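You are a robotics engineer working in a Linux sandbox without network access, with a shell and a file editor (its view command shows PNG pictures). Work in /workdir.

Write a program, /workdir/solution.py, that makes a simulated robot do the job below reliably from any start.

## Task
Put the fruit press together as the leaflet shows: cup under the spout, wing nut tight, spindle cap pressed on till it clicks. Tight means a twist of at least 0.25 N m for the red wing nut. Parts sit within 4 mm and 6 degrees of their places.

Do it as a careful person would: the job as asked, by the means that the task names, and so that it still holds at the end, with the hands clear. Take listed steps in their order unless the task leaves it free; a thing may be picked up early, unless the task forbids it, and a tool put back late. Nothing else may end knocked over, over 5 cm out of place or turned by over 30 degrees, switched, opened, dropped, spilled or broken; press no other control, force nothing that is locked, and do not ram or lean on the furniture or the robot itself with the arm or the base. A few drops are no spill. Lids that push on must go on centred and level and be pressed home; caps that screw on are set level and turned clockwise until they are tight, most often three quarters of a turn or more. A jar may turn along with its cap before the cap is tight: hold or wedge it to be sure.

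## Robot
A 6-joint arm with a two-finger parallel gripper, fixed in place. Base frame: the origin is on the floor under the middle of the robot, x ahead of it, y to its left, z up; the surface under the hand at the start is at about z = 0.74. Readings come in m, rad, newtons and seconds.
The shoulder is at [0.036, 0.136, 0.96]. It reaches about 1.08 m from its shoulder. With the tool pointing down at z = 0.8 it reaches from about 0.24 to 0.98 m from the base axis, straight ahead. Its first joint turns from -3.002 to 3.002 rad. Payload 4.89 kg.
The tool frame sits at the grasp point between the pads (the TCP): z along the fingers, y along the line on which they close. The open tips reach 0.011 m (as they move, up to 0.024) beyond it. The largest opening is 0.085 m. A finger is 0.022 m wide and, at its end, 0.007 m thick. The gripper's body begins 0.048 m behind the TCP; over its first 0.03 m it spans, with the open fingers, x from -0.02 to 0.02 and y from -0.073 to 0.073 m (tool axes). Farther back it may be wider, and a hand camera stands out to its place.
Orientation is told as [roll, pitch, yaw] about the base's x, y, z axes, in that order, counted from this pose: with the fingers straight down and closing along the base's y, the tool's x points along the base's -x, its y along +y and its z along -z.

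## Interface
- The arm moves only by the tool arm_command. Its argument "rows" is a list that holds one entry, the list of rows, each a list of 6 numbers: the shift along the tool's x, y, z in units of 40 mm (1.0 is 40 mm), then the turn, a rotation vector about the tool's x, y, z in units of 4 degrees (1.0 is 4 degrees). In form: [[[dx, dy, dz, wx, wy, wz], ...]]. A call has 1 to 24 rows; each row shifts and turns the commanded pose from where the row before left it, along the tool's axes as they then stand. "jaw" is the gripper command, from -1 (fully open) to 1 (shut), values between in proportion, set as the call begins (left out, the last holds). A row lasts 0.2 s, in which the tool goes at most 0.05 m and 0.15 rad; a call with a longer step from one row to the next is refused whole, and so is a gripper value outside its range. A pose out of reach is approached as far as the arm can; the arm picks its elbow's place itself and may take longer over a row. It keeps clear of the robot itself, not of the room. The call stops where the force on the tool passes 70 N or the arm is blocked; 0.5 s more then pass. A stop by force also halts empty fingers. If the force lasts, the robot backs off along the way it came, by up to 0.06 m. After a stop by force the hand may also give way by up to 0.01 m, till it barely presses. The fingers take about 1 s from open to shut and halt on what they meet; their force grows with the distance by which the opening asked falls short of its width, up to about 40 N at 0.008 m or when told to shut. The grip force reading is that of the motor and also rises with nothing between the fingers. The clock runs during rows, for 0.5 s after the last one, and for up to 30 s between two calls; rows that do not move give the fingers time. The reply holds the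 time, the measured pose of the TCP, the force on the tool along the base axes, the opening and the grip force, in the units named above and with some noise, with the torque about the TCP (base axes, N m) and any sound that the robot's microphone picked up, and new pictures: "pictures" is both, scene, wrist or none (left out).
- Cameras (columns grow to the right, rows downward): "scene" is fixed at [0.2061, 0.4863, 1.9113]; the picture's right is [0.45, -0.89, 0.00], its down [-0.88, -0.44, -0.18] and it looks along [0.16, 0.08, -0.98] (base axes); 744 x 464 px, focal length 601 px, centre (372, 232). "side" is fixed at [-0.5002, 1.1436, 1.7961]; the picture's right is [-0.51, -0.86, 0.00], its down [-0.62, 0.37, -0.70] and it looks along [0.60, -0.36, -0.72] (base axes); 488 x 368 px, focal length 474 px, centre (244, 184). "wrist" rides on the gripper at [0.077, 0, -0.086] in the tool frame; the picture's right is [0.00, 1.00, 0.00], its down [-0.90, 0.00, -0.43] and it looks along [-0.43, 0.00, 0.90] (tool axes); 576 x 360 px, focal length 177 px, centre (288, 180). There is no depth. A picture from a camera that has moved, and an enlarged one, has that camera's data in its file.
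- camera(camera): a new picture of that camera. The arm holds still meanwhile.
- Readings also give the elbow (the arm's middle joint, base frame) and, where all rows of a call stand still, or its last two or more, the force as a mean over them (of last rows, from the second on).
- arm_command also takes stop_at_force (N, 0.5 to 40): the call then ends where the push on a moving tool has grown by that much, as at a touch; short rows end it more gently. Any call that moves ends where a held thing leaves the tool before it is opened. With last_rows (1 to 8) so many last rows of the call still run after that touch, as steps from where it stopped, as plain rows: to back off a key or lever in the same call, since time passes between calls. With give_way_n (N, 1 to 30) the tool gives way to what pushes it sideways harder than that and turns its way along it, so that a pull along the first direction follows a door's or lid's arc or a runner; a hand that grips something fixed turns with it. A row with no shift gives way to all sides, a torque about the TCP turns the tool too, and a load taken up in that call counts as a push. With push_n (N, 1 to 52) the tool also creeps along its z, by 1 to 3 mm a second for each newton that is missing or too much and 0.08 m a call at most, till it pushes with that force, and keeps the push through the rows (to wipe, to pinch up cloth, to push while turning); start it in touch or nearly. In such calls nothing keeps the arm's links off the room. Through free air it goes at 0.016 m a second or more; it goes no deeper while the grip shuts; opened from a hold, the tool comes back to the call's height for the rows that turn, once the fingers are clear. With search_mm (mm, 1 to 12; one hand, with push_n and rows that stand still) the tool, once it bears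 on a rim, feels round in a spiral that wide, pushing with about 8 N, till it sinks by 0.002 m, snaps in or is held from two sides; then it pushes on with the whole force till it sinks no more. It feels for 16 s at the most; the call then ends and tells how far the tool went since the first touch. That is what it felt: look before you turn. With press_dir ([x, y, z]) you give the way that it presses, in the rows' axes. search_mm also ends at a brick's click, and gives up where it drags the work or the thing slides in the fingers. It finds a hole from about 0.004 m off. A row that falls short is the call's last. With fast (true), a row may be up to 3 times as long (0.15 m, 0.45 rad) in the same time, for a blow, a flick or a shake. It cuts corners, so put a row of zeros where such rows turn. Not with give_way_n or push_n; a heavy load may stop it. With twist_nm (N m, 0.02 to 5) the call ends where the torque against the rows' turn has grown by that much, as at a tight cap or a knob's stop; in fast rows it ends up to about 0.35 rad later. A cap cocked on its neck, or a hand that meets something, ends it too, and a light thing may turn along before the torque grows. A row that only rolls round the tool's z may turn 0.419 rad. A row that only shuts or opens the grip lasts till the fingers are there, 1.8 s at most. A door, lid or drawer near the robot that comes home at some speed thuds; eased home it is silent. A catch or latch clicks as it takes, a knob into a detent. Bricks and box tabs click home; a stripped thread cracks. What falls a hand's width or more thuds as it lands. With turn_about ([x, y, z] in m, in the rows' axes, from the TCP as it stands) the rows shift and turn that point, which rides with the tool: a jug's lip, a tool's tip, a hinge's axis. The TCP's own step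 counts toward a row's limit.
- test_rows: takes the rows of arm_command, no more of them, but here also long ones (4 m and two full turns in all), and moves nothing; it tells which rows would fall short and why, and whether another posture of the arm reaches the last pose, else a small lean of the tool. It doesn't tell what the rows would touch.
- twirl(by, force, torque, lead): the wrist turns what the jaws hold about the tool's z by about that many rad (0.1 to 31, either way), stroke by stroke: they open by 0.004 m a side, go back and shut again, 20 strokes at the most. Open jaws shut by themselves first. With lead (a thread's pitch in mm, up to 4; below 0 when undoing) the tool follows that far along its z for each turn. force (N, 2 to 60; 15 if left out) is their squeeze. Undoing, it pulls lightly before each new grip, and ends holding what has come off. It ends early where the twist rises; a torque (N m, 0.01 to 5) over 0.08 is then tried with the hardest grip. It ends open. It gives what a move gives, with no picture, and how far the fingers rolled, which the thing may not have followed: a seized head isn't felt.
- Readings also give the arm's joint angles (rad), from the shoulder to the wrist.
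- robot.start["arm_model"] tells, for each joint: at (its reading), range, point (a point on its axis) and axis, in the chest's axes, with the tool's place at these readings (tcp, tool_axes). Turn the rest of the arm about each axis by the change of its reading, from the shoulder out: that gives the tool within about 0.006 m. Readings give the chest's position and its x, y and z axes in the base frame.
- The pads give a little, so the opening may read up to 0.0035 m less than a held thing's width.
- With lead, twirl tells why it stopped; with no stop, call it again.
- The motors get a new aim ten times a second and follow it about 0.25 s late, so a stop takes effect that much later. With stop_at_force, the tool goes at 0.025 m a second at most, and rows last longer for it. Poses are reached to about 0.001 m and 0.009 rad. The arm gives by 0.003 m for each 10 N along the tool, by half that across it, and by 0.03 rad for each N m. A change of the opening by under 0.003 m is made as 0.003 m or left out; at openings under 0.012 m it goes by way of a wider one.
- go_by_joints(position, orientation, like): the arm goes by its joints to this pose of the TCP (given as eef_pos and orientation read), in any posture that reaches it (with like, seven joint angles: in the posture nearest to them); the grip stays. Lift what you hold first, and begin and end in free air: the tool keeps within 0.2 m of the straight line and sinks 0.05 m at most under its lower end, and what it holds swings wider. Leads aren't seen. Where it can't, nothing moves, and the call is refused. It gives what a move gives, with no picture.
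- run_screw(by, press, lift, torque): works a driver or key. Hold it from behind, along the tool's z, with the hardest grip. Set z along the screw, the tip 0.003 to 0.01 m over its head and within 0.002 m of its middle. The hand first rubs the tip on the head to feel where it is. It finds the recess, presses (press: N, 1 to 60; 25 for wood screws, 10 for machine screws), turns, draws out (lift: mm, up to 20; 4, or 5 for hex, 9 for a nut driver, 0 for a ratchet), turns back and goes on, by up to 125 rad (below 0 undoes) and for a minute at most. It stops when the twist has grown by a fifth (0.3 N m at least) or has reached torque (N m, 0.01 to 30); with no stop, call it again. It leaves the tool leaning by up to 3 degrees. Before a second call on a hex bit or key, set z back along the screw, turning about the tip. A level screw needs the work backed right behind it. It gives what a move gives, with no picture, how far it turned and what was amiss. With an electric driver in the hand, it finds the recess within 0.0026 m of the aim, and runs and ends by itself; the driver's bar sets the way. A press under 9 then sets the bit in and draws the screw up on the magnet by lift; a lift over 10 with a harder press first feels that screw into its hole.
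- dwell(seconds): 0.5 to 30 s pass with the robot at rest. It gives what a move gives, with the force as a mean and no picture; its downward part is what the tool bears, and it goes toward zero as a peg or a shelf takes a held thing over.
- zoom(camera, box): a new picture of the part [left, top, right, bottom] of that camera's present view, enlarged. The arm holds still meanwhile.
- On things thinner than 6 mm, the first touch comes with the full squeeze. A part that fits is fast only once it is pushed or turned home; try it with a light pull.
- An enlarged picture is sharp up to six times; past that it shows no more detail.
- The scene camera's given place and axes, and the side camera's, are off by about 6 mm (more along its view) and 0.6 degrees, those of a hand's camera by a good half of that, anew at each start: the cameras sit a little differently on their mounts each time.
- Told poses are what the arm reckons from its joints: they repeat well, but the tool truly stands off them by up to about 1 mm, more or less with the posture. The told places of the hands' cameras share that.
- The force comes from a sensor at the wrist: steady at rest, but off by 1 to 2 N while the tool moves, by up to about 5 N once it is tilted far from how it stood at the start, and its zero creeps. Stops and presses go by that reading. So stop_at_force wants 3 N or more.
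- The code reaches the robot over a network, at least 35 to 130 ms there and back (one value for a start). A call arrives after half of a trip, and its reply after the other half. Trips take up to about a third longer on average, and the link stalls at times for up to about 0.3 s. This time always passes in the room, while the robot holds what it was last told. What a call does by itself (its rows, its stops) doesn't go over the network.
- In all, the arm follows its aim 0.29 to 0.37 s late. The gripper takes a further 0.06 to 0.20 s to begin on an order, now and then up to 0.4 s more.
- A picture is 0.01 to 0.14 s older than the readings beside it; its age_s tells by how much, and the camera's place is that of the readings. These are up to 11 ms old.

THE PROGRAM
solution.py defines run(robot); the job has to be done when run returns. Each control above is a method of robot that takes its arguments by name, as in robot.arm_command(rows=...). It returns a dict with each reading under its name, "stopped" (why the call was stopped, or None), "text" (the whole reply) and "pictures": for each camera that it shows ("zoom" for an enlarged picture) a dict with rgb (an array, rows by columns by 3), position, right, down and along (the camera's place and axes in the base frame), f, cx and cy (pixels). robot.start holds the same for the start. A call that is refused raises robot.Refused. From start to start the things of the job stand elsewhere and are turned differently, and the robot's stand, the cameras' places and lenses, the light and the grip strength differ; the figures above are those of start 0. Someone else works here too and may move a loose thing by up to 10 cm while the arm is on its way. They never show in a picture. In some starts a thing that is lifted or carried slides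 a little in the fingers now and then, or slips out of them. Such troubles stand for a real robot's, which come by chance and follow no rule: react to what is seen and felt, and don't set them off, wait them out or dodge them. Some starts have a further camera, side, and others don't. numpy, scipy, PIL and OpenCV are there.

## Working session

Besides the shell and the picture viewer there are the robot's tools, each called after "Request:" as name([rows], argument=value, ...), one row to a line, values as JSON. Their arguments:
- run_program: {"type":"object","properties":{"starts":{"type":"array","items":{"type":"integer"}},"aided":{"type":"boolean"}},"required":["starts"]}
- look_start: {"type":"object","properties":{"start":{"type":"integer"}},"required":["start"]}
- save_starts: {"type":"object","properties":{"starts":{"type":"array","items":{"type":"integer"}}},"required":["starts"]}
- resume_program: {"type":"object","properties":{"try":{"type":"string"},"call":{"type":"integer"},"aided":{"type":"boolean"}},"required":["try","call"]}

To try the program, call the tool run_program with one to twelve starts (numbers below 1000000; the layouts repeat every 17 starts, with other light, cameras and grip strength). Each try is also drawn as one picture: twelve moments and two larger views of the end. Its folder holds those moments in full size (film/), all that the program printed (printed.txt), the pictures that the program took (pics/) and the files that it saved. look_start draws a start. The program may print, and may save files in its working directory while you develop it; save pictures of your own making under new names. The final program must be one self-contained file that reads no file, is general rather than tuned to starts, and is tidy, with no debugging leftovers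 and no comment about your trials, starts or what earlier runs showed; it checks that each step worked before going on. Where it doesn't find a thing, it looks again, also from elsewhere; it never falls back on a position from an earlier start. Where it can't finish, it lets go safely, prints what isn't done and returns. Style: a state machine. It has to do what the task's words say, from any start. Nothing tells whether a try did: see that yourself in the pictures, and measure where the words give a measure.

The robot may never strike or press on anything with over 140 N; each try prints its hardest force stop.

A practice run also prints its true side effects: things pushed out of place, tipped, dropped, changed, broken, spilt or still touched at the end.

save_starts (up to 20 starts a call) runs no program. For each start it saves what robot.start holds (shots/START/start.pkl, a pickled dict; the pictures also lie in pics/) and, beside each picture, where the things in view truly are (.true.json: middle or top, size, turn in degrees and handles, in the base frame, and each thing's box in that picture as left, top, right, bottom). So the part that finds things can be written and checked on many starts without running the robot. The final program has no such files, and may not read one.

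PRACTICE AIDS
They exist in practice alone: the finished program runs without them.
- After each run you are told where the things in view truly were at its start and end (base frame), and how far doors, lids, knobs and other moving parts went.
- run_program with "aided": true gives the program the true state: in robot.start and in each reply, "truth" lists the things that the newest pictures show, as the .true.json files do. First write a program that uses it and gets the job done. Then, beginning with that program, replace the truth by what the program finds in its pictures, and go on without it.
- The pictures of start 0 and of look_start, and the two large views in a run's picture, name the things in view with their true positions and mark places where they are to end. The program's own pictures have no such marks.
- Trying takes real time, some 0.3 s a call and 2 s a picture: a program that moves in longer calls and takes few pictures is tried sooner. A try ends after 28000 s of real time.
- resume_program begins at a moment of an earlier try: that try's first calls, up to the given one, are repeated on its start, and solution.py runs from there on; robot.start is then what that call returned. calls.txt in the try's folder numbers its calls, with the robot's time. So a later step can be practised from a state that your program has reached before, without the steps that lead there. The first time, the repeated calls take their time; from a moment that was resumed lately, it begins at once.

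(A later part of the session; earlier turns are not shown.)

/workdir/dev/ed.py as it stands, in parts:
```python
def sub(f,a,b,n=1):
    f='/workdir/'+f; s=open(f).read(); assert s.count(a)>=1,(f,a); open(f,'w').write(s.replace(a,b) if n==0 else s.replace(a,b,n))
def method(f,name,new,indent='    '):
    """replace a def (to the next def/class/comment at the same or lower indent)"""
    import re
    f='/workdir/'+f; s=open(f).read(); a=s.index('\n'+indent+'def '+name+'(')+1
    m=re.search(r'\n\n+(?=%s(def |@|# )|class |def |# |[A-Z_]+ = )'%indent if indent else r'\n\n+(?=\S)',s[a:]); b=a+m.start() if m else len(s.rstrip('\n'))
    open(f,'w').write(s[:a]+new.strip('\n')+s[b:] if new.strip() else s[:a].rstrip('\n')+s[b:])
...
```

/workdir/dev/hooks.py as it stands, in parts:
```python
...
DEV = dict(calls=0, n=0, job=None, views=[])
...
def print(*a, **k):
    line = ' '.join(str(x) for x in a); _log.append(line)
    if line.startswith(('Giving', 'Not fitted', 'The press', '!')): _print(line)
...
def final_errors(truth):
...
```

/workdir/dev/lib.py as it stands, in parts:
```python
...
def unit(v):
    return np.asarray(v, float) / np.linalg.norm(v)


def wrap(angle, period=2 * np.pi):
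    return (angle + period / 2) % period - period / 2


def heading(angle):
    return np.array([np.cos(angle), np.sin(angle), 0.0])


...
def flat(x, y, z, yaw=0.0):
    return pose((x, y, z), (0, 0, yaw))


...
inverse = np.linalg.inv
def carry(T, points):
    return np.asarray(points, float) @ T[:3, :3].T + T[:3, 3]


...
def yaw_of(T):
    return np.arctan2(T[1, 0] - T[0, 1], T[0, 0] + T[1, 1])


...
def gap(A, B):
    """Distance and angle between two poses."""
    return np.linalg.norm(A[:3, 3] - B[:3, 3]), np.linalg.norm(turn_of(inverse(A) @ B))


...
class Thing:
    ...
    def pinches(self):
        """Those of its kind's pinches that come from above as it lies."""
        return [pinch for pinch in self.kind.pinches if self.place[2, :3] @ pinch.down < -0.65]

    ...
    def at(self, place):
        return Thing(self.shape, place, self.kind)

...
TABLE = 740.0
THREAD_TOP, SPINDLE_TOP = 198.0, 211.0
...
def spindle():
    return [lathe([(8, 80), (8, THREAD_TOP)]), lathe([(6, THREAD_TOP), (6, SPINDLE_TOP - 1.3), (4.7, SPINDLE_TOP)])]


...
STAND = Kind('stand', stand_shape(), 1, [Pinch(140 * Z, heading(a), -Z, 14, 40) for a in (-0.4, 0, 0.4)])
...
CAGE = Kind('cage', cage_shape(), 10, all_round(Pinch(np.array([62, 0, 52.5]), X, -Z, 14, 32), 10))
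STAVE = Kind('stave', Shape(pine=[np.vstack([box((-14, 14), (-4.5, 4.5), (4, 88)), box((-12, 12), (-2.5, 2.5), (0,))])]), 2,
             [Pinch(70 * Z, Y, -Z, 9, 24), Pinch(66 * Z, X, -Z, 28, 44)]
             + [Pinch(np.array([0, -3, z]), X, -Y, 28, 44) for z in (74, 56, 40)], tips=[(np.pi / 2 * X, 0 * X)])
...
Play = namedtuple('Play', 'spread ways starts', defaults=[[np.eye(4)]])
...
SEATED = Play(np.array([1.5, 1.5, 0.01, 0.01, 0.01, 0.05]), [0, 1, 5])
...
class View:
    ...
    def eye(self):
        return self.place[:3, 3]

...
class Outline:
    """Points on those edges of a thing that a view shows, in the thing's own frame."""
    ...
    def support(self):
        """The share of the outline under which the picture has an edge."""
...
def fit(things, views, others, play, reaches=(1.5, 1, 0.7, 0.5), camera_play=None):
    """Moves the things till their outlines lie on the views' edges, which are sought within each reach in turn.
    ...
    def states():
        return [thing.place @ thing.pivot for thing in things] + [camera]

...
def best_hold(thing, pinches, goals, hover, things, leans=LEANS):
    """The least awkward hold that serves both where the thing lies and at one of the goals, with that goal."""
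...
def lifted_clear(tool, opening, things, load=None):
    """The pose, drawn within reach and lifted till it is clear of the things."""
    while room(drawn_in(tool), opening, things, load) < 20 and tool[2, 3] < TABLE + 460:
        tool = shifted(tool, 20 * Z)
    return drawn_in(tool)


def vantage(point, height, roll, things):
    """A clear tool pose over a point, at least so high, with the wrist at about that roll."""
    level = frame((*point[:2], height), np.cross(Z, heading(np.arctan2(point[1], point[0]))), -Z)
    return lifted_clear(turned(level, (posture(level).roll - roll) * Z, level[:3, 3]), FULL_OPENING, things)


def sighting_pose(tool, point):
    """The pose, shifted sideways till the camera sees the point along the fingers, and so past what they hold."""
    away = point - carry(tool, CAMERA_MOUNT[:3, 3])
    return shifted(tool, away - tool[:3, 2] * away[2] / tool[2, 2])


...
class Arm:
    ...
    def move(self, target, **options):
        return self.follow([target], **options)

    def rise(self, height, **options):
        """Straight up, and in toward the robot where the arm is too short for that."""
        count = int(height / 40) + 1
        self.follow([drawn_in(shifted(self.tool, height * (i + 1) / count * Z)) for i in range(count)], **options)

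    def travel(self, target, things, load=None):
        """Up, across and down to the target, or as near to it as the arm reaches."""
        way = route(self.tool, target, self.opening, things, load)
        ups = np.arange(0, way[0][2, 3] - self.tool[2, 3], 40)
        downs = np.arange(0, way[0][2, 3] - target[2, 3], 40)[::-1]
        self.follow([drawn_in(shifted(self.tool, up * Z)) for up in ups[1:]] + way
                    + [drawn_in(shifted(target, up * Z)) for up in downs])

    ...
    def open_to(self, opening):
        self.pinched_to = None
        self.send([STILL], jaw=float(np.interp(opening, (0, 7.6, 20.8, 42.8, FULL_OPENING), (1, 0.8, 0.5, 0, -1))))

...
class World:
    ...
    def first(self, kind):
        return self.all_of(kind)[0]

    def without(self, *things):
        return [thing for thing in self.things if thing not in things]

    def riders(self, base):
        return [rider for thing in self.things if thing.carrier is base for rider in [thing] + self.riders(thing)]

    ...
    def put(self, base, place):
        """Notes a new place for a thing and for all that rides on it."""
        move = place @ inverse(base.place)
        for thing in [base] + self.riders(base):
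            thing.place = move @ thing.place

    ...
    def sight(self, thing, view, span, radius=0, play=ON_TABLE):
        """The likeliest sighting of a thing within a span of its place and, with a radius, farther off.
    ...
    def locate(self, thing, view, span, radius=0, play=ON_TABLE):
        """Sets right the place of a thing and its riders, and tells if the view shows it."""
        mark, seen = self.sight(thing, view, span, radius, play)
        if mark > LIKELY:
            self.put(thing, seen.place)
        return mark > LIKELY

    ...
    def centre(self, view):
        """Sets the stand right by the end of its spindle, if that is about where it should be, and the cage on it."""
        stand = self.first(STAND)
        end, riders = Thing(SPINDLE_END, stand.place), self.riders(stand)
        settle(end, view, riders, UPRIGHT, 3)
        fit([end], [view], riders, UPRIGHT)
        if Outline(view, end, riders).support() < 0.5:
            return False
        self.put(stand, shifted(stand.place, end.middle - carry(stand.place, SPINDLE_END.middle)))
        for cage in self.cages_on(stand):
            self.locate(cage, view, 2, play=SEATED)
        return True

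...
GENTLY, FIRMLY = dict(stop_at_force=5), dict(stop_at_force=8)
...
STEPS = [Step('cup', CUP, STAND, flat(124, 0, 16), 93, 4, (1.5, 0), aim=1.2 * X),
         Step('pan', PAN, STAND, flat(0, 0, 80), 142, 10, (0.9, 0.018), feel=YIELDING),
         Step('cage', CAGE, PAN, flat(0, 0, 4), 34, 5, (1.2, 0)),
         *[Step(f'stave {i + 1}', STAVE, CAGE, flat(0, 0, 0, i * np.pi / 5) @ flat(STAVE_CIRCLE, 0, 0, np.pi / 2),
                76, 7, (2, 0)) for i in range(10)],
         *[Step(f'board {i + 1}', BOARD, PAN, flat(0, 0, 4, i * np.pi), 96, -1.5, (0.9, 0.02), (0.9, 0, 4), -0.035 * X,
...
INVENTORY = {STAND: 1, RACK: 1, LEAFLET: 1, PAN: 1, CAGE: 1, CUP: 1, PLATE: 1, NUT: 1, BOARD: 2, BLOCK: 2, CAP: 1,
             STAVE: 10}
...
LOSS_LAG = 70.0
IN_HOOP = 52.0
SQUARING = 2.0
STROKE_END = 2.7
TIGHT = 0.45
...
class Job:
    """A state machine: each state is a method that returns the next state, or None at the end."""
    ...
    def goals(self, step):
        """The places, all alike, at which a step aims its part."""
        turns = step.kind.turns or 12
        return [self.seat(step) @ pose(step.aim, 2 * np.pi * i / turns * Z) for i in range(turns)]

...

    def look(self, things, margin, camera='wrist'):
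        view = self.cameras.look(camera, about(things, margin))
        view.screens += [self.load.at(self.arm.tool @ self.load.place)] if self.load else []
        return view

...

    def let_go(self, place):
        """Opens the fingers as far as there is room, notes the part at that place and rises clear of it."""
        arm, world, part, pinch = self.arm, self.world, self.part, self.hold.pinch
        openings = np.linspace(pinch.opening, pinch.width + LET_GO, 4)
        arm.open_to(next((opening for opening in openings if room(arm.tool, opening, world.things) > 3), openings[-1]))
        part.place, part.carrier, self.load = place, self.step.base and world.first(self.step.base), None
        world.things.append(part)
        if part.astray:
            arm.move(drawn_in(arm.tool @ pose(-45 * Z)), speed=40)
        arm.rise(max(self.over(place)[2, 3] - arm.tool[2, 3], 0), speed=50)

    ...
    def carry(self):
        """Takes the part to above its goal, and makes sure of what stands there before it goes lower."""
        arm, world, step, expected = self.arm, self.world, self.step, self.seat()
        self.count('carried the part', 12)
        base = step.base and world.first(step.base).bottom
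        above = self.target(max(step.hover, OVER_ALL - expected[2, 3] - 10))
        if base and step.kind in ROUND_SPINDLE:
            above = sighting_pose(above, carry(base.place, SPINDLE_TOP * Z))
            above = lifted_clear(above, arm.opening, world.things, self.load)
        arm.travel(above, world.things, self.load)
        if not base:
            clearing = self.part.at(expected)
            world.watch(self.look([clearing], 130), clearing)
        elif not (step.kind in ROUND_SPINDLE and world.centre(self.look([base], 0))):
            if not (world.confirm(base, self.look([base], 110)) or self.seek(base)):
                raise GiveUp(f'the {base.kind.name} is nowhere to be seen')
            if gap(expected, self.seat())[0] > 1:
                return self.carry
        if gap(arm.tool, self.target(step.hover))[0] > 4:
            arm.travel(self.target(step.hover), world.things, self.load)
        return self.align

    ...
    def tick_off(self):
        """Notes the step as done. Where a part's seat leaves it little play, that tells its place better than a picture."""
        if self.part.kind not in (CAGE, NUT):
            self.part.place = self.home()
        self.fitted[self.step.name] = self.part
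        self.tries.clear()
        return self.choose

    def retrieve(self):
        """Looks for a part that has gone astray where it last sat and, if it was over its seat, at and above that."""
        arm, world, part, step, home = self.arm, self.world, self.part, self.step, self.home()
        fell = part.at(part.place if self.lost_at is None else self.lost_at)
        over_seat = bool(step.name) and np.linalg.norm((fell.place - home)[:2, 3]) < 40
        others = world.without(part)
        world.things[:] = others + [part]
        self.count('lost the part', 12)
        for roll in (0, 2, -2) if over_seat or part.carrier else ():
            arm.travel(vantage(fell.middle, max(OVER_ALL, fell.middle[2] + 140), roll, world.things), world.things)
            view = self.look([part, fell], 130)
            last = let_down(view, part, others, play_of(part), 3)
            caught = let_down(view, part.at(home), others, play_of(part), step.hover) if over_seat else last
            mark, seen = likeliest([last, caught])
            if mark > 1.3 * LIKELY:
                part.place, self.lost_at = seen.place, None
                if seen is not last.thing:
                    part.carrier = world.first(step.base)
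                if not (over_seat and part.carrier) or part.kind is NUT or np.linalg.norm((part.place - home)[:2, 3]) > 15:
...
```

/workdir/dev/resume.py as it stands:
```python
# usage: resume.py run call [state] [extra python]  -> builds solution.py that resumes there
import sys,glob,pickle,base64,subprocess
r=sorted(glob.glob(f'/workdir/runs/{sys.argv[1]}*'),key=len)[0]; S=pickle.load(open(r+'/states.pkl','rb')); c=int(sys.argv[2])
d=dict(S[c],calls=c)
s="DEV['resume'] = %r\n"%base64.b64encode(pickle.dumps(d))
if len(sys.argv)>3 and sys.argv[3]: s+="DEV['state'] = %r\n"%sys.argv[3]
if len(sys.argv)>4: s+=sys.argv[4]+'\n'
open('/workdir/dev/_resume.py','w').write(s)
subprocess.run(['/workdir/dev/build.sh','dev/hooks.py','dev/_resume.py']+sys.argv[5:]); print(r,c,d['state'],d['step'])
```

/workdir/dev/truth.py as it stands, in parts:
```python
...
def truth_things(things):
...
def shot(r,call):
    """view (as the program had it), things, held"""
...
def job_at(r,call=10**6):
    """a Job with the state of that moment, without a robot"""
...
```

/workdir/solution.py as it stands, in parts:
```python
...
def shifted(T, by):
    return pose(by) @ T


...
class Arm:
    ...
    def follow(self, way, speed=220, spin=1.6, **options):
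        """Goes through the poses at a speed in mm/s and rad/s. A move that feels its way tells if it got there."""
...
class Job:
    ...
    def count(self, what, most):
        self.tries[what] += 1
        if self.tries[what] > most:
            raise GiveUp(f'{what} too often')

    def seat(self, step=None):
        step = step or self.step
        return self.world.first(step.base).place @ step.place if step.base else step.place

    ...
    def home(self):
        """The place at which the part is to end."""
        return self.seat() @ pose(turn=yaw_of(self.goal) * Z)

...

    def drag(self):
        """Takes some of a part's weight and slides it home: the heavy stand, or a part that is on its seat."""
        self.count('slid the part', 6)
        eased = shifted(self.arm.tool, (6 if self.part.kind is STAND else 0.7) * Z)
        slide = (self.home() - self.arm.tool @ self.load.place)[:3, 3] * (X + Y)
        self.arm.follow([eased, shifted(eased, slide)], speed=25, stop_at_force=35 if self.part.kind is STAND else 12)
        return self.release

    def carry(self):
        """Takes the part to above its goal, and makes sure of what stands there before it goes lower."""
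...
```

```bash
cd /workdir/dev; cat truth.py; cat cg3.py; cat ed.py; cat ov.py | head -40; sed -n 150,232p ../src/10_geometry.py
```

```text
import json,pickle,numpy as np,sys
sys.path.insert(0,'/workdir/dev')
from lib import *
np.set_printoptions(precision=2,suppress=True,linewidth=170)
def truth_things(things):
    out=[]
    for t in things:
        c=np.array(t['centre'])*1e3; y=np.radians(t['yaw']); n=t['name']; z=t['foot_top_z'][0]*1e3
        if n=='press stand': y-=np.pi/2; out.append((STAND,flat(*(c-42*heading(y))[:2],z,y)))
        elif 'cup' in n: out.append((CUP,flat(*c[:2],z,y)))
        elif 'pan' in n: y-=np.pi/2; out.append((PAN,flat(*(c-18.5*heading(y))[:2],z,y)))
        elif 'cage' in n: out.append((CAGE,flat(*c[:2],z,y+np.pi/10)))
        elif n=='stave': out.append((STAVE,flat(*c[:2],z,y)))
        elif 'board' in n: y+=np.pi/2; out.append((BOARD,flat(*(c-28*heading(y))[:2],z,y)))
        elif 'block' in n: out.append((BLOCK,flat(*c[:2],z,y+np.pi/2)))
    st=[T for k,T in out if k is STAVE]
    if len(st)==10: out.append((RACK,flat(*np.mean([T[:2,3] for T in st],0),740,yaw_of(st[0]))))
    return out
def layout(n):
    return truth_things(json.load(open(f'/workdir/shots/{n%17}/pics/000_scene.true.json'))['things'])
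def grid(ims,cols,out):
    h=max(i.shape[0] for i in ims); w=max(i.shape[1] for i in ims); o=[]
    for i in ims:
        c=np.zeros((h,w,3),np.uint8); c[:i.shape[0],:i.shape[1]]=i; o.append(c)
    while len(o)%cols: o.append(np.zeros((h,w,3),np.uint8))
    cv2.imwrite(out,np.vstack([np.hstack(o[k:k+cols]) for k in range(0,len(o),cols)]))
def overlay(view,things,scale=1,step=None,colour=(0,255,0)):
    im=cv2.resize(view.rgb[:,:,::-1].astype(np.uint8),None,fx=scale,fy=scale,interpolation=cv2.INTER_CUBIC)
    for t in things:
        o=Outline(view,t,things)
        for u,v in (o.pixels()[0]+.5)*scale: im[int(v),int(u)]=colour
    return im
import glob,os
def rundir(r):
    return sorted(glob.glob(f'/workdir/runs/{r}*'),key=len)[0] if not os.path.isdir(str(r)) else r
def pic(r,call,name='*'):
    f=glob.glob(f'{rundir(r)}/pics/{call:03d}_{name}.png')[0]
    d=json.load(open(f[:-4]+'.json')); d['rgb']=cv2.imread(f)[:,:,::-1].copy(); return d
def state(r,call):
    S=pickle.load(open(rundir(r)+'/states.pkl','rb')); k=max(c for c in S if c<=call); return S[k]
def world(d):
    K={k.name:k for k in globals().values() if isinstance(k,Kind)}
    T=[Thing(K[n].shape,p,K[n]) for n,p,c,_ in d['things']]
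    for t,(_,_,c,_) in zip(T,d['things']): t.carrier=None if c is None else T[c]
    return T
KINDS={k.name:k for k in list(globals().values()) if isinstance(k,Kind)}
def shot(r,call):
    """view (as the program had it), things, held"""
    d=pickle.load(open(rundir(r)+'/views.pkl','rb'))[call]
    fs=[f for f in sorted(glob.glob(rundir(r)+'/pics/*.png'),key=lambda f:int(os.path.basename(f).split('_')[0])) if not os.path.basename(f).startswith('000')]
    n=max(x['n'] for x in pickle.load(open(rundir(r)+'/views.pkl','rb')).values())+1
    f=fs[len(fs)-n+d['n']]
    p=json.load(open(f[:-4]+'.json')); p['rgb']=cv2.imread(f)[:,:,::-1].copy()
    v=View(p,inverse(camera_pose(p))@d['place'],d['grey'],[hand_at(d['tool'],d['opening'])]); v.d=d; v.pic=p
    mk=lambda L:[Thing(KINDS[n].shape,T,KINDS[n]) for n,T in L]
    return v,mk(d['things']),mk(d['held'])
def drawn(v,things,held=(),scale=1.5,dots=True):
    im=cv2.resize(v.rgb[:,:,::-1].astype(np.uint8),None,fx=scale,fy=scale,interpolation=cv2.INTER_CUBIC); A=list(things)+list(held)
    for t in A if dots else ():
        if not v.shows(v.project(t.corners)).any(): continue
        o=Outline(v,t,A,most=200,spacing=6)
        for u,w in (o.pixels()[0]+.5)*scale-.5: im[int(w):int(w)+2,int(u):int(u)+2]=(0,255,255) if t in held else (0,255,0)
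    return im
def job_at(r,call=10**6):
    """a Job with the state of that moment, without a robot"""
    import types
    d=state(r,call); j=Job.__new__(Job); j.world=World(); T=world(d)
    j.world.things=[t for t,x in zip(T,d['things']) if x[3]]; j.fitted={k:T[v] for k,v in d['fitted'].items()}
    j.part=None if d['part'] is None else T[d['part']]; j.step=next((s for s in STEPS if s.name==d['step']),None)
    j.hold=d['hold'] and Hold(d['hold'][0],Pinch(*d['hold'][1]),d['hold'][2]); j.goal=d['goal']; j.load=None if d['load'] is None else j.part.at(d['load'])
    j.bearing=d['bearing']; j.world.footprints=d['footprints']; j.tries=Counter(); j.d=d
    return j
from truth import *
A=[]
for r in sorted(sum((glob.glob('/workdir/runs/%s_*'%a) for a in sys.argv[1:]),[])):
    S=pickle.load(open(r+'/views.pkl','rb')); E=[]; E0=[]; n_=0
    for c in sorted(S):
        if not S[c]['truth']: continue
        T=dict((k.name,P) for k,P in truth_things(S[c]['truth']))
        if 'stand' in T: st=T['stand']
        n=S[c]['name']
        if not (n.startswith('stave') and 'carry' in n) or 'cage' not in T: continue
        view,_,held=shot(r,c); view.screens+=held; j=job_at(r,c-1); w=j.world
        v=lambda L:np.array([L[0,3],L[1,3],np.degrees(wrap(yaw_of(L),np.pi/5))])
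        t=v(inverse(st)@T['cage']); n_+=1
        if w.centre(view): E.append(v(inverse(w.first(STAND).place)@w.first(CAGE).place)-t)
    if len(E)>=3: print(r[-8:],len(E),n_,'err',np.mean(E,0).round(1),'sd',np.std(E,0).round(1),flush=True); A.append(np.mean(E,0))
print(np.mean(A,0),np.std(A,0))
def sub(f,a,b,n=1):
    f='/workdir/'+f; s=open(f).read(); assert s.count(a)>=1,(f,a); open(f,'w').write(s.replace(a,b) if n==0 else s.replace(a,b,n))
def method(f,name,new,indent='    '):
    """replace a def (to the next def/class/comment at the same or lower indent)"""
    import re
    f='/workdir/'+f; s=open(f).read(); a=s.index('\n'+indent+'def '+name+'(')+1
    m=re.search(r'\n\n+(?=%s(def |@|# )|class |def |# |[A-Z_]+ = )'%indent if indent else r'\n\n+(?=\S)',s[a:]); b=a+m.start() if m else len(s.rstrip('\n'))
    open(f,'w').write(s[:a]+new.strip('\n')+s[b:] if new.strip() else s[:a].rstrip('\n')+s[b:])
G,M,R,V,P,A,W,J=['src/%s.py'%n for n in '10_geometry 20_models 30_robot_model 40_vision 50_planning 60_arm 65_world 70_job'.split()]
# usage: ov.py run first last|call,call,.. [cols] [scale] [nodots]
from truth import *
r=sys.argv[1]; C=sorted(pickle.load(open(rundir(r)+'/views.pkl','rb')))
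if '-' in sys.argv[2]: a,b=map(int,sys.argv[2].split('-')); C=[c for c in C if a<=c<=b]
else: C=[int(c) for c in sys.argv[2].split(',')]
cols=int(sys.argv[3]) if len(sys.argv)>3 else 3; sc=float(sys.argv[4]) if len(sys.argv)>4 else 1.0
ims=[]
for c in C:
    v,T,H=shot(r,c); im=drawn(v,T,H,1.5*max(1,sc),len(sys.argv)<=5); k=sc*576/im.shape[1]; im=cv2.resize(im,None,fx=k,fy=k,interpolation=cv2.INTER_AREA)
    cv2.putText(im,'%d %s'%(c,v.d['name']),(4,14),0,.5,(0,255,255),1); ims.append(im)
grid(ims,cols,'/workdir/pics/m1.png')
            face, t_in = enters.argmax(1), enters.max(1)
            hit = (t_in < np.where(slope > 0, t, np.inf).min(1)) & (t_in > 0) & (t_in < depth[k])
            depth[k[hit]], normal[k[hit]], solid[k[hit]] = t_in[hit], planes[face[hit], :3], i
        return depth, normal, solid

    def distance(self, points, within):
        """A lower bound of each point's distance from the shape, up to `within`; below 0 inside."""
        least = np.full(len(points), float(within))
        near = cdist(self.centres, points) < self.radii[:, None] + within
        for i in np.flatnonzero(near.any(1)):
            k = near[i]
            from_faces = (points[k] @ self.planes[i][:, :3].T + self.planes[i][:, 3]).max(1)
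            from_box = np.linalg.norm(np.maximum(abs(points[k] - self.centres[i]) - self.halves[i], 0), axis=1)
            least[k] = np.minimum(least[k], np.where(from_faces > 0, np.maximum(from_faces, from_box), from_faces))
        return least


class Thing:
    """A shape at a place. It may ride on another thing, and it is fitted to pictures about its pivot.

    Its snags are the tool poses from which the hand has tried in vain to take it."""

    def __init__(self, shape, place, kind=None, carrier=None):
        self.shape, self.place, self.kind, self.carrier = shape, place, kind, carrier
        self.pivot, self.snags = inverse(place) @ pose(self.middle), []

    @property
    def middle(self):
        return carry(self.place, self.shape.middle)

    @property
    def corners(self):
        return carry(self.place, self.shape.corners)

    @property
    def tipped(self):
        return tilt_of(self.place) > 0.9

    @property
    def pinches(self):
        """Those of its kind's pinches that come from above as it lies."""
        return [pinch for pinch in self.kind.pinches if self.place[2, :3] @ pinch.down < -0.65]

    @property
    def lie(self):
        """Which of its kind's rests is most like the way it lies."""
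        return np.argmax([rest[2, :3] @ self.place[2, :3] for rest in self.kind.rests])

    @property
    def astray(self):
        """Whether it has fallen over, or on something that isn't meant to bear it."""
        return not self.carrier and (tilt_of(self.place) > 0.1 or self.place[2, 3] > TABLE + 2.5)

    @property
    def bottom(self):
        """The thing itself, or the one on the table that bears it."""
        return self.carrier.bottom if self.carrier else self

    def at(self, place):
        return Thing(self.shape, place, self.kind)

    def cast(self, eye, rays):
        return self.shape.cast(carry(inverse(self.place), eye), rays @ self.place[:3, :3])

    def distance(self, points, within):
        points = points[np.linalg.norm(points - self.middle, axis=1) < self.shape.radius + within]
        return self.shape.distance(carry(inverse(self.place), points), within).min(initial=within)

    def apart(self, other, within):
        """The room between two things, up to `within`."""
        if np.linalg.norm(self.middle - other.middle) > self.shape.radius + other.shape.radius + within:
            return within
        return min(a.distance(carry(b.place, b.shape.skeleton), within) for a, b in ((self, other), (other, self)))


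def joined(base, riders, screens=()):
    """A thing and those that ride on it, as one. Those among the screens only hide what lies behind them."""
    solids = {}
    for thing in [base] + list(riders):
        for colour, solid in zip(thing.shape.colours, thing.shape.solids):
            name = 'screen' if thing in screens else str(colour)
            solids.setdefault(name, []).append(carry(inverse(base.place) @ thing.place, solid))
    return Thing(Shape(**solids), base.place, base.kind)
```

```bash
cd /workdir/dev; cat > c5.py <<'E'
from truth import *
from multiprocessing import Pool
def one(r):
    S=pickle.load(open(r+'/views.pkl','rb')); out=[]; ty=[]
    for c in sorted(S):
        n=S[c]['name']
        if S[c]['truth']:
            T=dict((k.name,P) for k,P in truth_things(S[c]['truth']))
            if 'stand' in T: st=T['stand']
        if n.split()[0] not in('board','^board','block') or 'carry' not in n: continue
        view,_,held=shot(r,c); view.screens+=held; j=job_at(r,c-1); w=j.world
        if not w.centre(view): continue
        stand=w.first(STAND); riders=w.riders(stand); res=[]
        for d in (-0.025,0,0.025):
            t=stand.at(stand.place@flat(0,0,0,d)); t.pivot=np.eye(4)
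            fit([t],[view],riders,Play(np.array([.5,.5,.01,1e-4,1e-4,.05]),[0,1,5]),(4,3,2,1.5,1,.7,.5))
            res.append(np.degrees(yaw_of(inverse(stand.place)@t.place)))
        o=Outline(view,t,riders)
        out.append('%s(%.2f %d)'%(np.round(res,1),o.support(),len(o.points)))
        e=np.degrees(yaw_of(inverse(stand.place)@st))
    return r[-12:]+(' true %.1f '%e+' '.join(out[:4]) if out else '')
R=sorted(sum((glob.glob('/workdir/runs/%s_*'%a) for a in sys.argv[1:]),[]))
with Pool(4) as p:
    for l in p.imap(one,R): print(l,flush=True)
E
nproc; python3 c5.py 024 026 034 2>&1 | cut -c1-200
```

```text
2
024_start110 true 0.2 [-0.5 -0.5  0. ](0.60 341) [-0.4 -0.4 -0.1](0.74 144) [-0.5 -0.5  0.4](0.61 144) [-0.4 -0.4  0.3](0.43 157)
024_start111 true -0.8 [-0.1 -0.1 -0. ](0.68 302) [-0.1 -0.1  0.6](0.55 293) [-0.  0.  0.](0.78 188) [-0. -0. -0.](0.80 181)
024_start112 true 1.0 [-0.1 -0.1 -0.1](0.68 189) [-0.1 -0.1 -0.1](0.71 188) [-0.3 -0.3 -0.2](0.64 180) [-0.3 -0.3 -0.3](0.63 179)
024_start113 true 0.1 [-0.3 -0.1 -0.1](0.80 148) [-0.4 -0.1 -0.1](0.64 304) [-0.4 -0.3  0.2](0.69 147) [-0.6 -0.  -0. ](0.64 182)
024_start114 true -0.3 [0.4 0.4 0.4](0.71 184) [-1.4 -0.1  2.3](0.63 139) [0.4 0.4 0.4](0.78 188) [0.3 0.3 0.3](0.64 173)
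024_start115 true 0.3 [-0.1 -0.1 -0.1](0.75 182) [-0.2 -0.2 -0.2](0.66 181) [-0.1 -0.1 -0.1](0.67 180)
024_start116 true -0.3 [-0.1  0.4  0.4](0.55 329)
024_start117 true -0.5 [-0.6 -0.6 -0.5](0.61 301) [-1.5 -0.   1.5](0.71 143) [-1.5 -0.2 -0.1](0.55 182) [-1.3  0.1  1.6](0.63 151)
026_start118 true -0.5 [0.2 0.2 0.2](0.72 183) [0.3 0.3 0.3](0.77 309) [0.3 0.3 0.3](0.79 174) [0.3 0.3 0.3](0.78 183)
026_start119 true -0.0 [0.1 0.1 0.1](0.72 152) [-0.1 -0.1 -0.1](0.72 327) [0.1 0.1 0.1](0.60 186) [0.  0.1 0.1](0.63 189)
026_start120
026_start121 true -0.0 [0.2 0.2 0.2](0.62 293) [0.3 0.3 0.3](0.69 286) [-0. -0. -0.](0.74 203) [0.2 0.2 0.3](0.68 171)
026_start122 true -0.3 [-0.3 -0.3  0. ](0.55 340) [-2.3  0.2  0.2](0.83 140) [-0.1 -0.1  0.1](0.72 144) [-2.6  0.4  0.4](0.76 140)
026_start123 true 0.0 [0.1 0.4 0.4](0.51 333) [0.2 0.3 0.6](0.59 314) [-0.3  0.2  0.5](0.53 195) [-1.1  0.1  0.5](0.58 186)
026_start124 true -0.2 [-0.7  0.3  0.3](0.62 303) [0.2 0.2 0.2](0.65 182)
026_start125 true -0.6 [-0.3 -0.2 -0. ](0.52 338) [-0.2 -0.2 -0.1](0.65 194) [-0.1  0.   0.1](0.55 199) [-0.1  0.1  0.1](0.59 181)
034_start126 true -0.2 [-0.3 -0.2  0.7](0.57 324) [-1.4 -0.   1.7](0.61 133) [-0.5 -0.5 -0.5](0.78 175) [-0.3 -0.2  1.2](0.51 171)
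034_start127 true 0.3 [0.2 0.2 0.3](0.60 315) [-1.3 -0.3  0.5](0.74 142) [-1.2  0.1  1.5](0.68 143)
034_start128 true -0.3 [-0.1 -0.1 -0.1](0.78 181) [0. 0. 0.](0.72 285) [-0.1 -0.1 -0.1](0.81 174) [-0.1 -0.1 -0.1](0.60 160)
034_start129 true -1.0 [-0.1 -0.1  0.1](0.67 194) [-0.1 -0.1 -0.1](0.64 198) [-0.1 -0.1 -0.1](0.66 198) [-0.1 -0.1 -0.1](0.65 200)
034_start130 true 0.0 [-1.1 -0.1  1.3](0.82 139) [-0.7 -0.3 -0.1](0.62 290) [-1.5  0.2  1.7](0.81 145) [-1.2  0.2  1.2](0.71 144)
034_start131 true -0.0 [0.1 0.1 0.1](0.68 182) [-1.4  0.1  1.6](0.62 156) [0.1 0.1 0.1](0.69 176) [-1.3  0.1  1.6](0.66 150)
034_start137
034_start139 true -0.1 [-0.2  0.   0.1](0.61 328) [-1.4  0.1  0.1](0.61 195) [-0.2 -0.2 -0.1](0.62 142) [-0.2 -0.2 -0.2](0.53 146)
```

```bash
cd /workdir; dev/build.sh; diff /tmp/final_041.py solution.py; cat dev/build.sh; sed -n 1,65p src/30_robot_model.py
```

```text
1327a1328
> SQUARING = 2.0
1458a1460,1466
>     def slide(self, place):
>         """Takes some of the held part's weight and slides it over what bears it to that place."""
>         ease, force = (6, 35) if self.part.kind is STAND else (0.7, 12)
>         eased = shifted(self.arm.tool, ease * Z)
>         way = (place - self.arm.tool @ self.load.place)[:3, 3] * (X + Y)
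>         self.arm.follow([eased, shifted(eased, way)], speed=25, stop_at_force=force)
> 
1726c1734
<         """Takes some of a part's weight and slides it home: the heavy stand, or a part that is on its seat."""
---
>         """Slides a part home: the stand, which is too heavy to carry, or a part that is on its seat."""
1728,1730c1736
<         eased = shifted(self.arm.tool, (6 if self.part.kind is STAND else 0.7) * Z)
<         slide = (self.home() - self.arm.tool @ self.load.place)[:3, 3] * (X + Y)
<         self.arm.follow([eased, shifted(eased, slide)], speed=25, stop_at_force=35 if self.part.kind is STAND else 12)
---
>         self.slide(self.home())
1790a1797,1798
>         if step.base is CAGE:
>             return self.square
1791a1800,1807
> 
>     def square(self):
>         """A stave nudges the loose cage as it goes in. So it draws its slot toward where that belongs on the pan."""
>         cage = self.world.first(CAGE)
>         seats = self.goals(next(step for step in STEPS if step.kind is CAGE))
>         meant = min(seats, key=lambda seat: gap(seat, cage.place)[1]) @ self.step.place
>         self.slide(between(self.seat(), meant, min(1, SQUARING / (gap(self.seat(), meant)[0] + 1e-6))))
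>         return self.release
#!/bin/bash
# usage: dev/build.sh [extra dev files...]  -> solution.py (and dev/lib.py without the extras)
cd /workdir
python3 - "$@" <<'P'
import sys,glob
parts=[open(f).read().strip('\n') for f in sorted(glob.glob('src/*.py'))]
lib='\n\n\n'.join(parts)+'\n'
open('dev/lib.py','w').write(lib)
open('solution.py','w').write(lib+''.join('\n\n'+open(f).read() for f in sys.argv[1:]))
P
python3 -m py_compile solution.py
# ---------------------------------------------------------------- the robot's build

SHOULDER = np.array([60.0, 0.0, 960.0])
UPPER_ARM, FOREARM, SIDE_OFFSET, WRIST_LINK, TOOL_LENGTH = 425.0, 392.0, 134.0, 100.0, 242.0
WRIST_RADIUS, FOREARM_RADIUS = 54.0, 72.0
REACH = 811.0
ROLL_RANGE = 2.95
FULL_OPENING = 85.3
CAMERA_MOUNT = pose((76.7, 0, -86.0), (0, -np.arcsin(0.4303), 0)) @ flat(0, 0, 0, np.pi / 2)

Posture = namedtuple('Posture', 'swing stretch roll joints')


def posture(tool):
    """The arm for a tool pose: first joint, distance from shoulder to wrist, last joint, and where the joints lie."""
    wrist = tool[:3, 3] - TOOL_LENGTH * tool[:3, 2] - SHOULDER
    swing = np.arctan2(wrist[1], wrist[0]) - np.arcsin(SIDE_OFFSET / max(np.hypot(*wrist[:2]), SIDE_OFFSET))
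    side = heading(swing + np.pi / 2)
    back = unit(np.cross(side, tool[:3, 2]))
    knuckle = wrist + WRIST_LINK * back
    end = knuckle - SIDE_OFFSET * side
    stretch = np.linalg.norm(end)
    along = min((UPPER_ARM ** 2 - FOREARM ** 2 + stretch ** 2) / (2 * stretch), UPPER_ARM)
    elbow = (along * end + np.sqrt(UPPER_ARM ** 2 - along ** 2) * np.cross(end, side)) / stretch
    roll = -np.arctan2(np.cross(tool[:3, 0], back) @ tool[:3, 2], tool[:3, 0] @ back)
    return Posture(swing, stretch, roll, SHOULDER + np.array([wrist + 90 * tool[:3, 2], wrist, knuckle, end, elbow]))


def reachable(tool):
    arm = posture(tool)
    return 300 < arm.stretch < REACH and abs(arm.roll) < ROLL_RANGE and tool[2, 2] < -0.4


def drawn_in(tool):
    """The pose, moved toward the robot as far as it takes to reach it."""
    for _ in range(100):
        arm = posture(tool)
        if arm.stretch < REACH:
            break
        tool = shifted(tool, -4 * heading(arm.swing))
    return tool


def fingertip(opening):
    """How far the fingers' ends lie beyond the TCP."""
    return np.sqrt(57.5 ** 2 - (37 - (FULL_OPENING - opening) / 2) ** 2) - 33


@functools.lru_cache(maxsize=None)
def hand_shape(opening):
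    half, tip = opening / 2, fingertip(opening)

    def link(first, last, radius, depths):
        return [(side * depth, y + radius * np.cos(a), z + radius * np.sin(a)) for side in (-1, 1)
                for (y, z), depth in zip((first, last), depths) for a in (np.arange(8) + 0.5) * np.pi / 4]

    pad = [(side * x, y, z) for side in (-1, 1) for y in (half, half + 6.6)
           for x, z in ((11, tip - 37.5), (11, tip - 2.5), (8.5, tip))]
    joint, pin = (half + 8.3, tip - 44.5), (half + 26, tip - 50.5)
    finger = [pad, box((-7.3, 7.3), (half + 6.6, half + 13.8), (tip - 38, tip - 6)), link(joint, pin, 6, (7.5, 7.5)),
              link(joint, (13.2, -77.5), 6, (13.5, 20)), link(pin, (61, tip - 94 - opening / 15), 6, (13, 13))]
    body = [np.vstack([box((-12, 12), (-22, 22), (-49,)), box((-24, 24), (-42, 42), (-83, -100))]),
            lathe([(38, -95), (38, -150)], 12), box((-54, -32), (-17, 17), (-121, -82))]
    stalk = [box((30, 95), (-13, 13), (-125, -88))]
    return Shape(black=around(finger, 2) + body, camera=stalk)
```

```bash
cd /workdir/dev; cat > c6.py <<'E'
from truth import *
from multiprocessing import Pool
def one(r):
    S=pickle.load(open(r+'/views.pkl','rb')); out=[]; rng=np.random.default_rng(1)
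    for c in sorted(S):
        n=S[c]['name']
        if n.split()[0] not in('board','^board') or 'carry' not in n: continue
        view,_,held=shot(r,c); view.screens+=held; j=job_at(r,c-1); w=j.world
        if len(j.fitted)!=13 or not w.centre(view): continue
        cage=w.first(CAGE); p0=cage.place
        for span in (2,4):
            E=[];M=[]; rng=np.random.default_rng(1)
            for k in range(8):
                w.put(cage,p0@flat(*(2.5*heading(rng.uniform(0,7)))[:2],0,rng.choice([-.04,0,.04])))
                m,s=w.sight(cage,view,span,play=SEATED); D=inverse(p0)@s.place
                E.append(np.linalg.norm(carry(D,66*Z)[:2])+62*abs(yaw_of(D))); M.append(m)
            w.put(cage,p0)
            out.append('span%d %s m%.2f'%(span,np.round(np.sort(E)[[0,4,6,7]],1),np.median(M)))
        H=[best_hold(s,s.pinches[:1],[s.place],25,w.without(s)) for s in w.riders(cage)]
        out.append(' '.join('-' if h is None else '%.0f'%np.degrees(h[0].pitch) for h in H))
        break
    return r[-12:]+' '+' | '.join(out)
R=sorted(sum((glob.glob('/workdir/runs/%s_*'%a) for a in sys.argv[1:]),[]))
with Pool(2) as p:
    for l in p.imap(one,R): print(l,flush=True)
E
python3 c6.py 024 026 034 2>&1 | cut -c1-200
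```

```text
024_start110 span2 [0.2 0.5 0.5 0.6] m0.47 | span4 [0.1 0.2 0.3 0.3] m0.48 | -0 -0 -0 -0 -0 -0 -0 -0 -0 -0
024_start111 span2 [0.3 0.6 0.8 0.8] m0.48 | span4 [0.1 0.3 0.3 0.3] m0.50 | -0 -0 -0 -0 -0 -0 -0 -0 -0 -0
024_start112 span2 [0.2 0.4 0.5 0.7] m0.41 | span4 [0.1 0.1 0.2 0.2] m0.43 | -0 -0 -0 -0 -0 -0 -0 -0 -0 -0
024_start113 span2 [0.4 0.6 0.8 0.9] m0.40 | span4 [0.1 0.3 0.3 0.3] m0.41 | -0 -0 -0 -0 -0 -0 -0 -0 -0 -0
024_start114 span2 [0.1 0.4 0.7 0.7] m0.47 | span4 [0.1 0.2 0.2 0.3] m0.48 | -0 -0 -0 -0 -0 -0 -0 -0 -0 -0
024_start115 span2 [0.1 0.2 0.3 0.4] m0.52 | span4 [0.  0.1 0.1 0.2] m0.53 | -0 -0 -0 -0 -0 -0 -0 -0 -0 -0
024_start116 span2 [0.1 0.3 0.8 0.8] m0.43 | span4 [0.  0.2 0.3 0.4] m0.43 | -0 -0 -0 -0 -0 -0 -0 -0 -0 -0
024_start117 span2 [0.2 0.5 0.6 0.8] m0.45 | span4 [0.1 0.2 0.3 0.3] m0.48 | -0 -0 -0 -0 -0 -0 -0 -0 -0 -0
026_start118 span2 [0.  0.3 0.5 0.6] m0.48 | span4 [0.  0.2 0.2 0.3] m0.49 | -0 -0 -0 -0 -0 -0 -0 -0 -0 -0
026_start119 span2 [0.  0.3 0.3 0.6] m0.48 | span4 [0.  0.1 0.1 0.1] m0.49 | -0 -0 -0 -0 -0 -0 -0 -0 -0 -0
026_start120 
026_start121 span2 [0.  0.3 0.4 0.5] m0.51 | span4 [0.  0.1 0.2 0.2] m0.51 | -0 -0 -0 -0 -0 -0 -0 -0 -0 -0
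026_start122 span2 [0.2 0.5 0.8 0.9] m0.41 | span4 [0.1 0.2 0.2 0.2] m0.43 | -0 -0 -0 -0 -0 -0 -0 -0 -0 -0
026_start123 span2 [0.2 0.4 0.4 0.7] m0.44 | span4 [0.1 0.2 0.2 0.2] m0.46 | -0 -0 -0 -0 -0 -0 -0 -0 -0 -0
026_start124 span2 [0.2 0.4 0.4 0.4] m0.49 | span4 [0.2 0.3 0.3 0.3] m0.50 | -0 -0 -0 -0 -0 -0 -0 -0 -0 -0
026_start125 span2 [0.1 0.2 0.4 0.8] m0.50 | span4 [0.  0.1 0.1 0.1] m0.51 | -0 -0 -0 -0 -0 -0 -0 -0 -0 -0
034_start126 span2 [0.1 0.4 0.5 0.5] m0.50 | span4 [0.1 0.2 0.3 0.3] m0.51 | -0 -0 -0 -0 -0 -0 -0 -0 -0 -0
034_start127 span2 [0.2 0.4 0.5 1.2] m0.46 | span4 [0.1 0.1 0.1 0.2] m0.49 | -0 -0 -0 -0 -0 -0 -0 -0 -0 -0
034_start128 span2 [0.3 0.5 0.6 0.6] m0.46 | span4 [0.1 0.2 0.3 0.3] m0.48 | -0 -0 -0 -0 -0 -0 -0 -0 -0 -0
034_start129 span2 [0.1 0.2 0.3 0.4] m0.50 | span4 [0.  0.1 0.1 0.1] m0.50 | -0 -0 -0 -0 -0 -0 -0 -0 -0 -0
034_start130 span2 [0.1 0.4 0.7 0.9] m0.40 | span4 [0.  0.3 0.4 0.4] m0.41 | -0 -0 -0 -0 -0 -0 -0 -0 -0 -0
034_start131 span2 [0.1 0.3 0.3 0.5] m0.45 | span4 [0.1 0.1 0.1 0.2] m0.46 | -0 -0 -0 -0 -0 -0 -0 -0 -0 -0
034_start137 
034_start139 span2 [0.1 0.5 0.5 0.6] m0.43 | span4 [0.1 0.3 0.4 0.4] m0.44 | -0 -0 -0 -0 -0 -0 -0 -0 -0 -0
```

```bash
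cd /workdir/dev; cat > _e.py <<'E'
from ed import *
method(J,'slide','')
method(J,'drag','''
    def drag(self):
        """Takes some of a part's weight and slides it home: the heavy stand, or a part that is on its seat."""
        self.count('slid the part', 6)
        eased = shifted(self.arm.tool, (6 if self.part.kind is STAND else 0.7) * Z)
        slide = (self.home() - self.arm.tool @ self.load.place)[:3, 3] * (X + Y)
        self.arm.follow([eased, shifted(eased, slide)], speed=25, stop_at_force=35 if self.part.kind is STAND else 12)
        return self.release
''')
sub(J,"        if step.base is CAGE:\n            return self.square\n","")
method(J,'square','')
sub(J,"SQUARING = 2.0\n","")
E
python3 _e.py; cd ..; dev/build.sh; diff /tmp/final_041.py solution.py && echo same
```

```text
same
```

```bash
cd /workdir/dev; cat > _e.py <<'E'
from ed import *
sub(J,"IN_HOOP = 52.0\n","IN_HOOP = 52.0\nSLOT_PLAY = 1.2\n")
sub(J,'''            above = sighting_pose(above, carry(base.place, SPINDLE_TOP * Z))
            above = lifted_clear(above, arm.opening, world.things, self.load)
''','''            above = self.over_spindle(above)
''')
sub(J,'''    def look(self, things, margin, camera='wrist'):
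''','''    def over_spindle(self, tool):
        """The pose, moved to where the hand is clear of all things and its camera looks down the spindle."""
        tool = sighting_pose(tool, carry(self.world.first(STAND).place, SPINDLE_TOP * Z))
        return lifted_clear(tool, self.arm.opening, self.world.things, self.load)

    def look(self, things, margin, camera='wrist'):
''')
sub(J,'''    def let_go(self, place):
''','''    def draw(self, stave, hold, way):
        """Takes a fitted stave by its top, draws it that way and on by its play in the slot, and lets go of it."""
        arm, world, pinch = self.arm, self.world, hold.pinch
        arm.open_to(pinch.opening)
        arm.travel(shifted(stave.place @ hold.tool, 43 * Z), world.things)
        world.locate(stave.carrier, self.look([stave.carrier], 0), 0, play=SEATED)
        tool = stave.place @ hold.tool
        arm.move(shifted(tool, 24 * Z), speed=50)
        if arm.move(tool, **GENTLY) and arm.pinch(pinch.width, STAVE.squeeze):
            arm.move(shifted(tool, way + SLOT_PLAY * unit(way)), speed=10, stop_at_force=12)
            world.put(stave.carrier, shifted(stave.carrier.place, way / 2))
        arm.open_to(pinch.opening)
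        arm.rise(43, speed=50)

    def let_go(self, place):
''')
sub(J,'''        self.tries.clear()
        return self.choose
''','''        self.tries.clear()
        caged = self.step.base is CAGE and len(self.world.riders(self.part.carrier)) == INVENTORY[STAVE]
        return self.square if caged else self.choose

    def square(self):
        """The staves nudge the loose cage as they go in. So the one that is farthest off is drawn home, cage and all."""
        world, stand, cage = self.world, self.world.first(STAND), self.world.first(CAGE)
        self.tries['squared the cage'] += 1
        self.arm.travel(self.over_spindle(vantage(stand.middle, TABLE + 270, 0, world.things)), world.things)
        if not world.centre(self.look([stand], 0)) or self.tries['squared the cage'] > 4:
            return self.choose
        seats = self.goals(next(step for step in STEPS if step.kind is CAGE))
        homeward = min(seats, key=lambda seat: gap(seat, cage.place)[1]) @ inverse(cage.place)
        ways = {stave: (carry(homeward, stave.middle) - stave.middle) * (X + Y) for stave in world.riders(cage)}
        stave = max(ways, key=lambda stave: np.linalg.norm(ways[stave]))
        plan = best_hold(stave, stave.pinches[:1], [stave.place], 45, world.without(stave))
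        if not plan or np.linalg.norm(ways[stave]) < 1.6:
            return self.choose
        self.draw(stave, plan[0], ways[stave])
        return self.square
''')
sub(W,"self.locate(cage, view, 2, play=SEATED)","self.locate(cage, view, 4, play=SEATED)")
E
python3 _e.py; cat >> hooks.py <<'E'
_draw = Job.draw
def draw(self, stave, hold, way):
    w = self.world; L = inverse(w.first(STAND).place) @ w.first(CAGE).place
    print('   draw', way, 'cage %.1f %.1f %.1f' % (*carry(L, 44 * Z)[:2], np.degrees(wrap(yaw_of(L), np.pi / 5))), final_errors(DEV['truth']) if DEV.get('truth') else ''); return _draw(self, stave, hold, way)
Job.draw = draw
_square = Job.square
def square(self):
    r = _square(self); w = self.world; L = inverse(w.first(STAND).place) @ w.first(CAGE).place
    if r == self.choose: print('   squared cage %.1f %.1f %.1f' % (*carry(L, 44 * Z)[:2], np.degrees(wrap(yaw_of(L), np.pi / 5))), final_errors(DEV['truth']) if DEV.get('truth') else '')
    return r
Job.square = square
E
cd ..; grep -n "stave.*CHECK\|board 1 CHOOSE\|\^board CHOOSE" runs/042_start112/log.txt | tail -4 | cut -c1-120;  grep -n "stave.*CHECK\|board 1 CHOOSE\|\^board CHOOSE" runs/034_start128/log.txt | tail -4 | cut -c1-120; python3 - <<'E'
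import pickle
for r in ('042_start112','034_start128','034_start139'):
    S=pickle.load(open('/workdir/runs/%s/states.pkl'%r,'rb'))
    print(r,[(c,d['state'],d['step']) for c,d in S.items() if len(d['fitted'])==12 and d['state'] in('check','tick_off','release') or len(d['fitted'])==13 and d['state']=='choose'][:4])
E
```

```text
185:stave 9 CHECK #316-317 cpu0.2 stave:0.79,0.31 dstave[-1.7 -1.9 -0.0 | -0.1 -0.3 -1.4] Tstand(-1.6 -1.1 0.0 -1 t0) Tc
186:^board CHOOSE #317-317 cpu0.1 pitch -0 tip [26  0 17] roll -0.1/1.3
203:board 1 CHOOSE #336-336 cpu0.1 pitch -0 tip [20.5  0.  34.3] roll 0.4/0.4
225:^board CHOOSE #360-360 cpu0.0 pitch -0 tip [26  0 17] roll -1.8/0.3
235:stave 8 CHECK #286-287 cpu0.1 stave:0.83,0.69 dstave[2.2 -0.6 0.0 | -0.3 -0.2 0.2] Tstand(-1.6 1.8 -0.2 0 t0) Tcage(
236:^board CHOOSE #287-287 cpu0.1 pitch -0 tip [26  0 17] roll 0.1/1.4
253:board 1 CHOOSE #307-307 cpu0.1 pitch -0 tip [20.5  0.  34.3] roll -1.3/-1.4
276:^board CHOOSE #331-331 cpu0.0 pitch -0 tip [28  0 17] roll -0.4/-1.4
042_start112 [(314, 'release', 'stave 9'), (316, 'check', 'stave 9'), (317, 'tick_off', 'stave 9'), (336, 'choose', '')]
034_start128 [(284, 'release', 'stave 8'), (286, 'check', 'stave 8'), (287, 'tick_off', 'stave 8'), (307, 'choose', '')]
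034_start139 [(302, 'release', 'stave 9'), (304, 'check', 'stave 9'), (305, 'tick_off', 'stave 9'), (321, 'choose', '')]
```

```bash
cd /workdir; python3 dev/resume.py 034_start128 286 '' "DEV['stop'] = lambda job, name: len(job.fitted) == 15 and not print('!' + final_errors(DEV['truth']))"
```

```text
/workdir/runs/034_start128 286 check stave 8
```

Request:
resume_program(try="034_start128", call=286, aided=true)

```text
start 128: the program ran to its end; ended at 796 s after 112 calls; force stops 0; side effects: none; picture: runs/043_start128/film.png
truly, at the start (base frame, m): press stand middle [0.394, 0.651, 0.845], turned -139.0 degrees; blue juice cup middle [0.373, 0.407, 0.766], turned -9.0 degrees; white juice pan middle [0.174, 0.887, 0.751], turned -139.0 degrees; hoop cage middle [0.126, 0.67, 0.773], turned 47.0 degrees; stave middle [0.564, 0.493, 0.792], turned -45.0 degrees; stave middle [0.595, 0.461, 0.792], turned -45.0 degrees; stave middle [0.627, 0.429, 0.792], turned -45.0 degrees; stave middle [0.659, 0.397, 0.792], turned -45.0 degrees; stave middle [0.69, 0.365, 0.792], turned -45.0 degrees; stave middle [0.598, 0.527, 0.792], turned -45.0 degrees; stave middle [0.63, 0.495, 0.792], turned -45.0 degrees; stave middle [0.661, 0.463, 0.792], turned -45.0 degrees; stave middle [0.693, 0.431, 0.792], turned -45.0 degrees; stave middle [0.724, 0.399, 0.792], turned -45.0 degrees; half-round pressing board middle [0.741, 0.514, 0.761], turned -127.0 degrees; pressing block middle [0.714, 0.256, 0.759], turned 4.0 degrees
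truly, at the end (base frame, m): press stand middle [0.394, 0.651, 0.845], turned -139.0 degrees; blue juice cup middle [0.34, 0.713, 0.782], turned 93.0 degrees; white juice pan middle [0.409, 0.634, 0.831], turned -139.0 degrees; hoop cage middle [0.421, 0.621, 0.857], turned 40.0 degrees; stave middle [0.454, 0.673, 0.868], turned -32.0 degrees; stave middle [0.417, 0.683, 0.868], turned 4.0 degrees; stave middle [0.478, 0.644, 0.868], turned 112.0 degrees; stave middle [0.381, 0.668, 0.868], turned 40.0 degrees; stave middle [0.481, 0.606, 0.868], turned 76.0 degrees; stave middle [0.361, 0.636, 0.868], turned 76.0 degrees; stave middle [0.461, 0.573, 0.868], turned 40.0 degrees; stave middle [0.364, 0.597, 0.868], turned 112.0 degrees; stave middle [0.425, 0.559, 0.868], turned 4.0 degrees; stave middle [0.388, 0.568, 0.868], turned -32.0 degrees; half-round pressing board middle [0.44, 0.599, 0.845], turned -139.0 degrees; pressing block middle [0.714, 0.256, 0.759], turned 4.0 degrees
!cup 0.2/-0/0 pan 0.8/0/0 cage 1.8/-1/0 board 0.8/0/0 block 481.3/-37/0 staves(10) 2.8/1/0
fitted 15 rss 143
```

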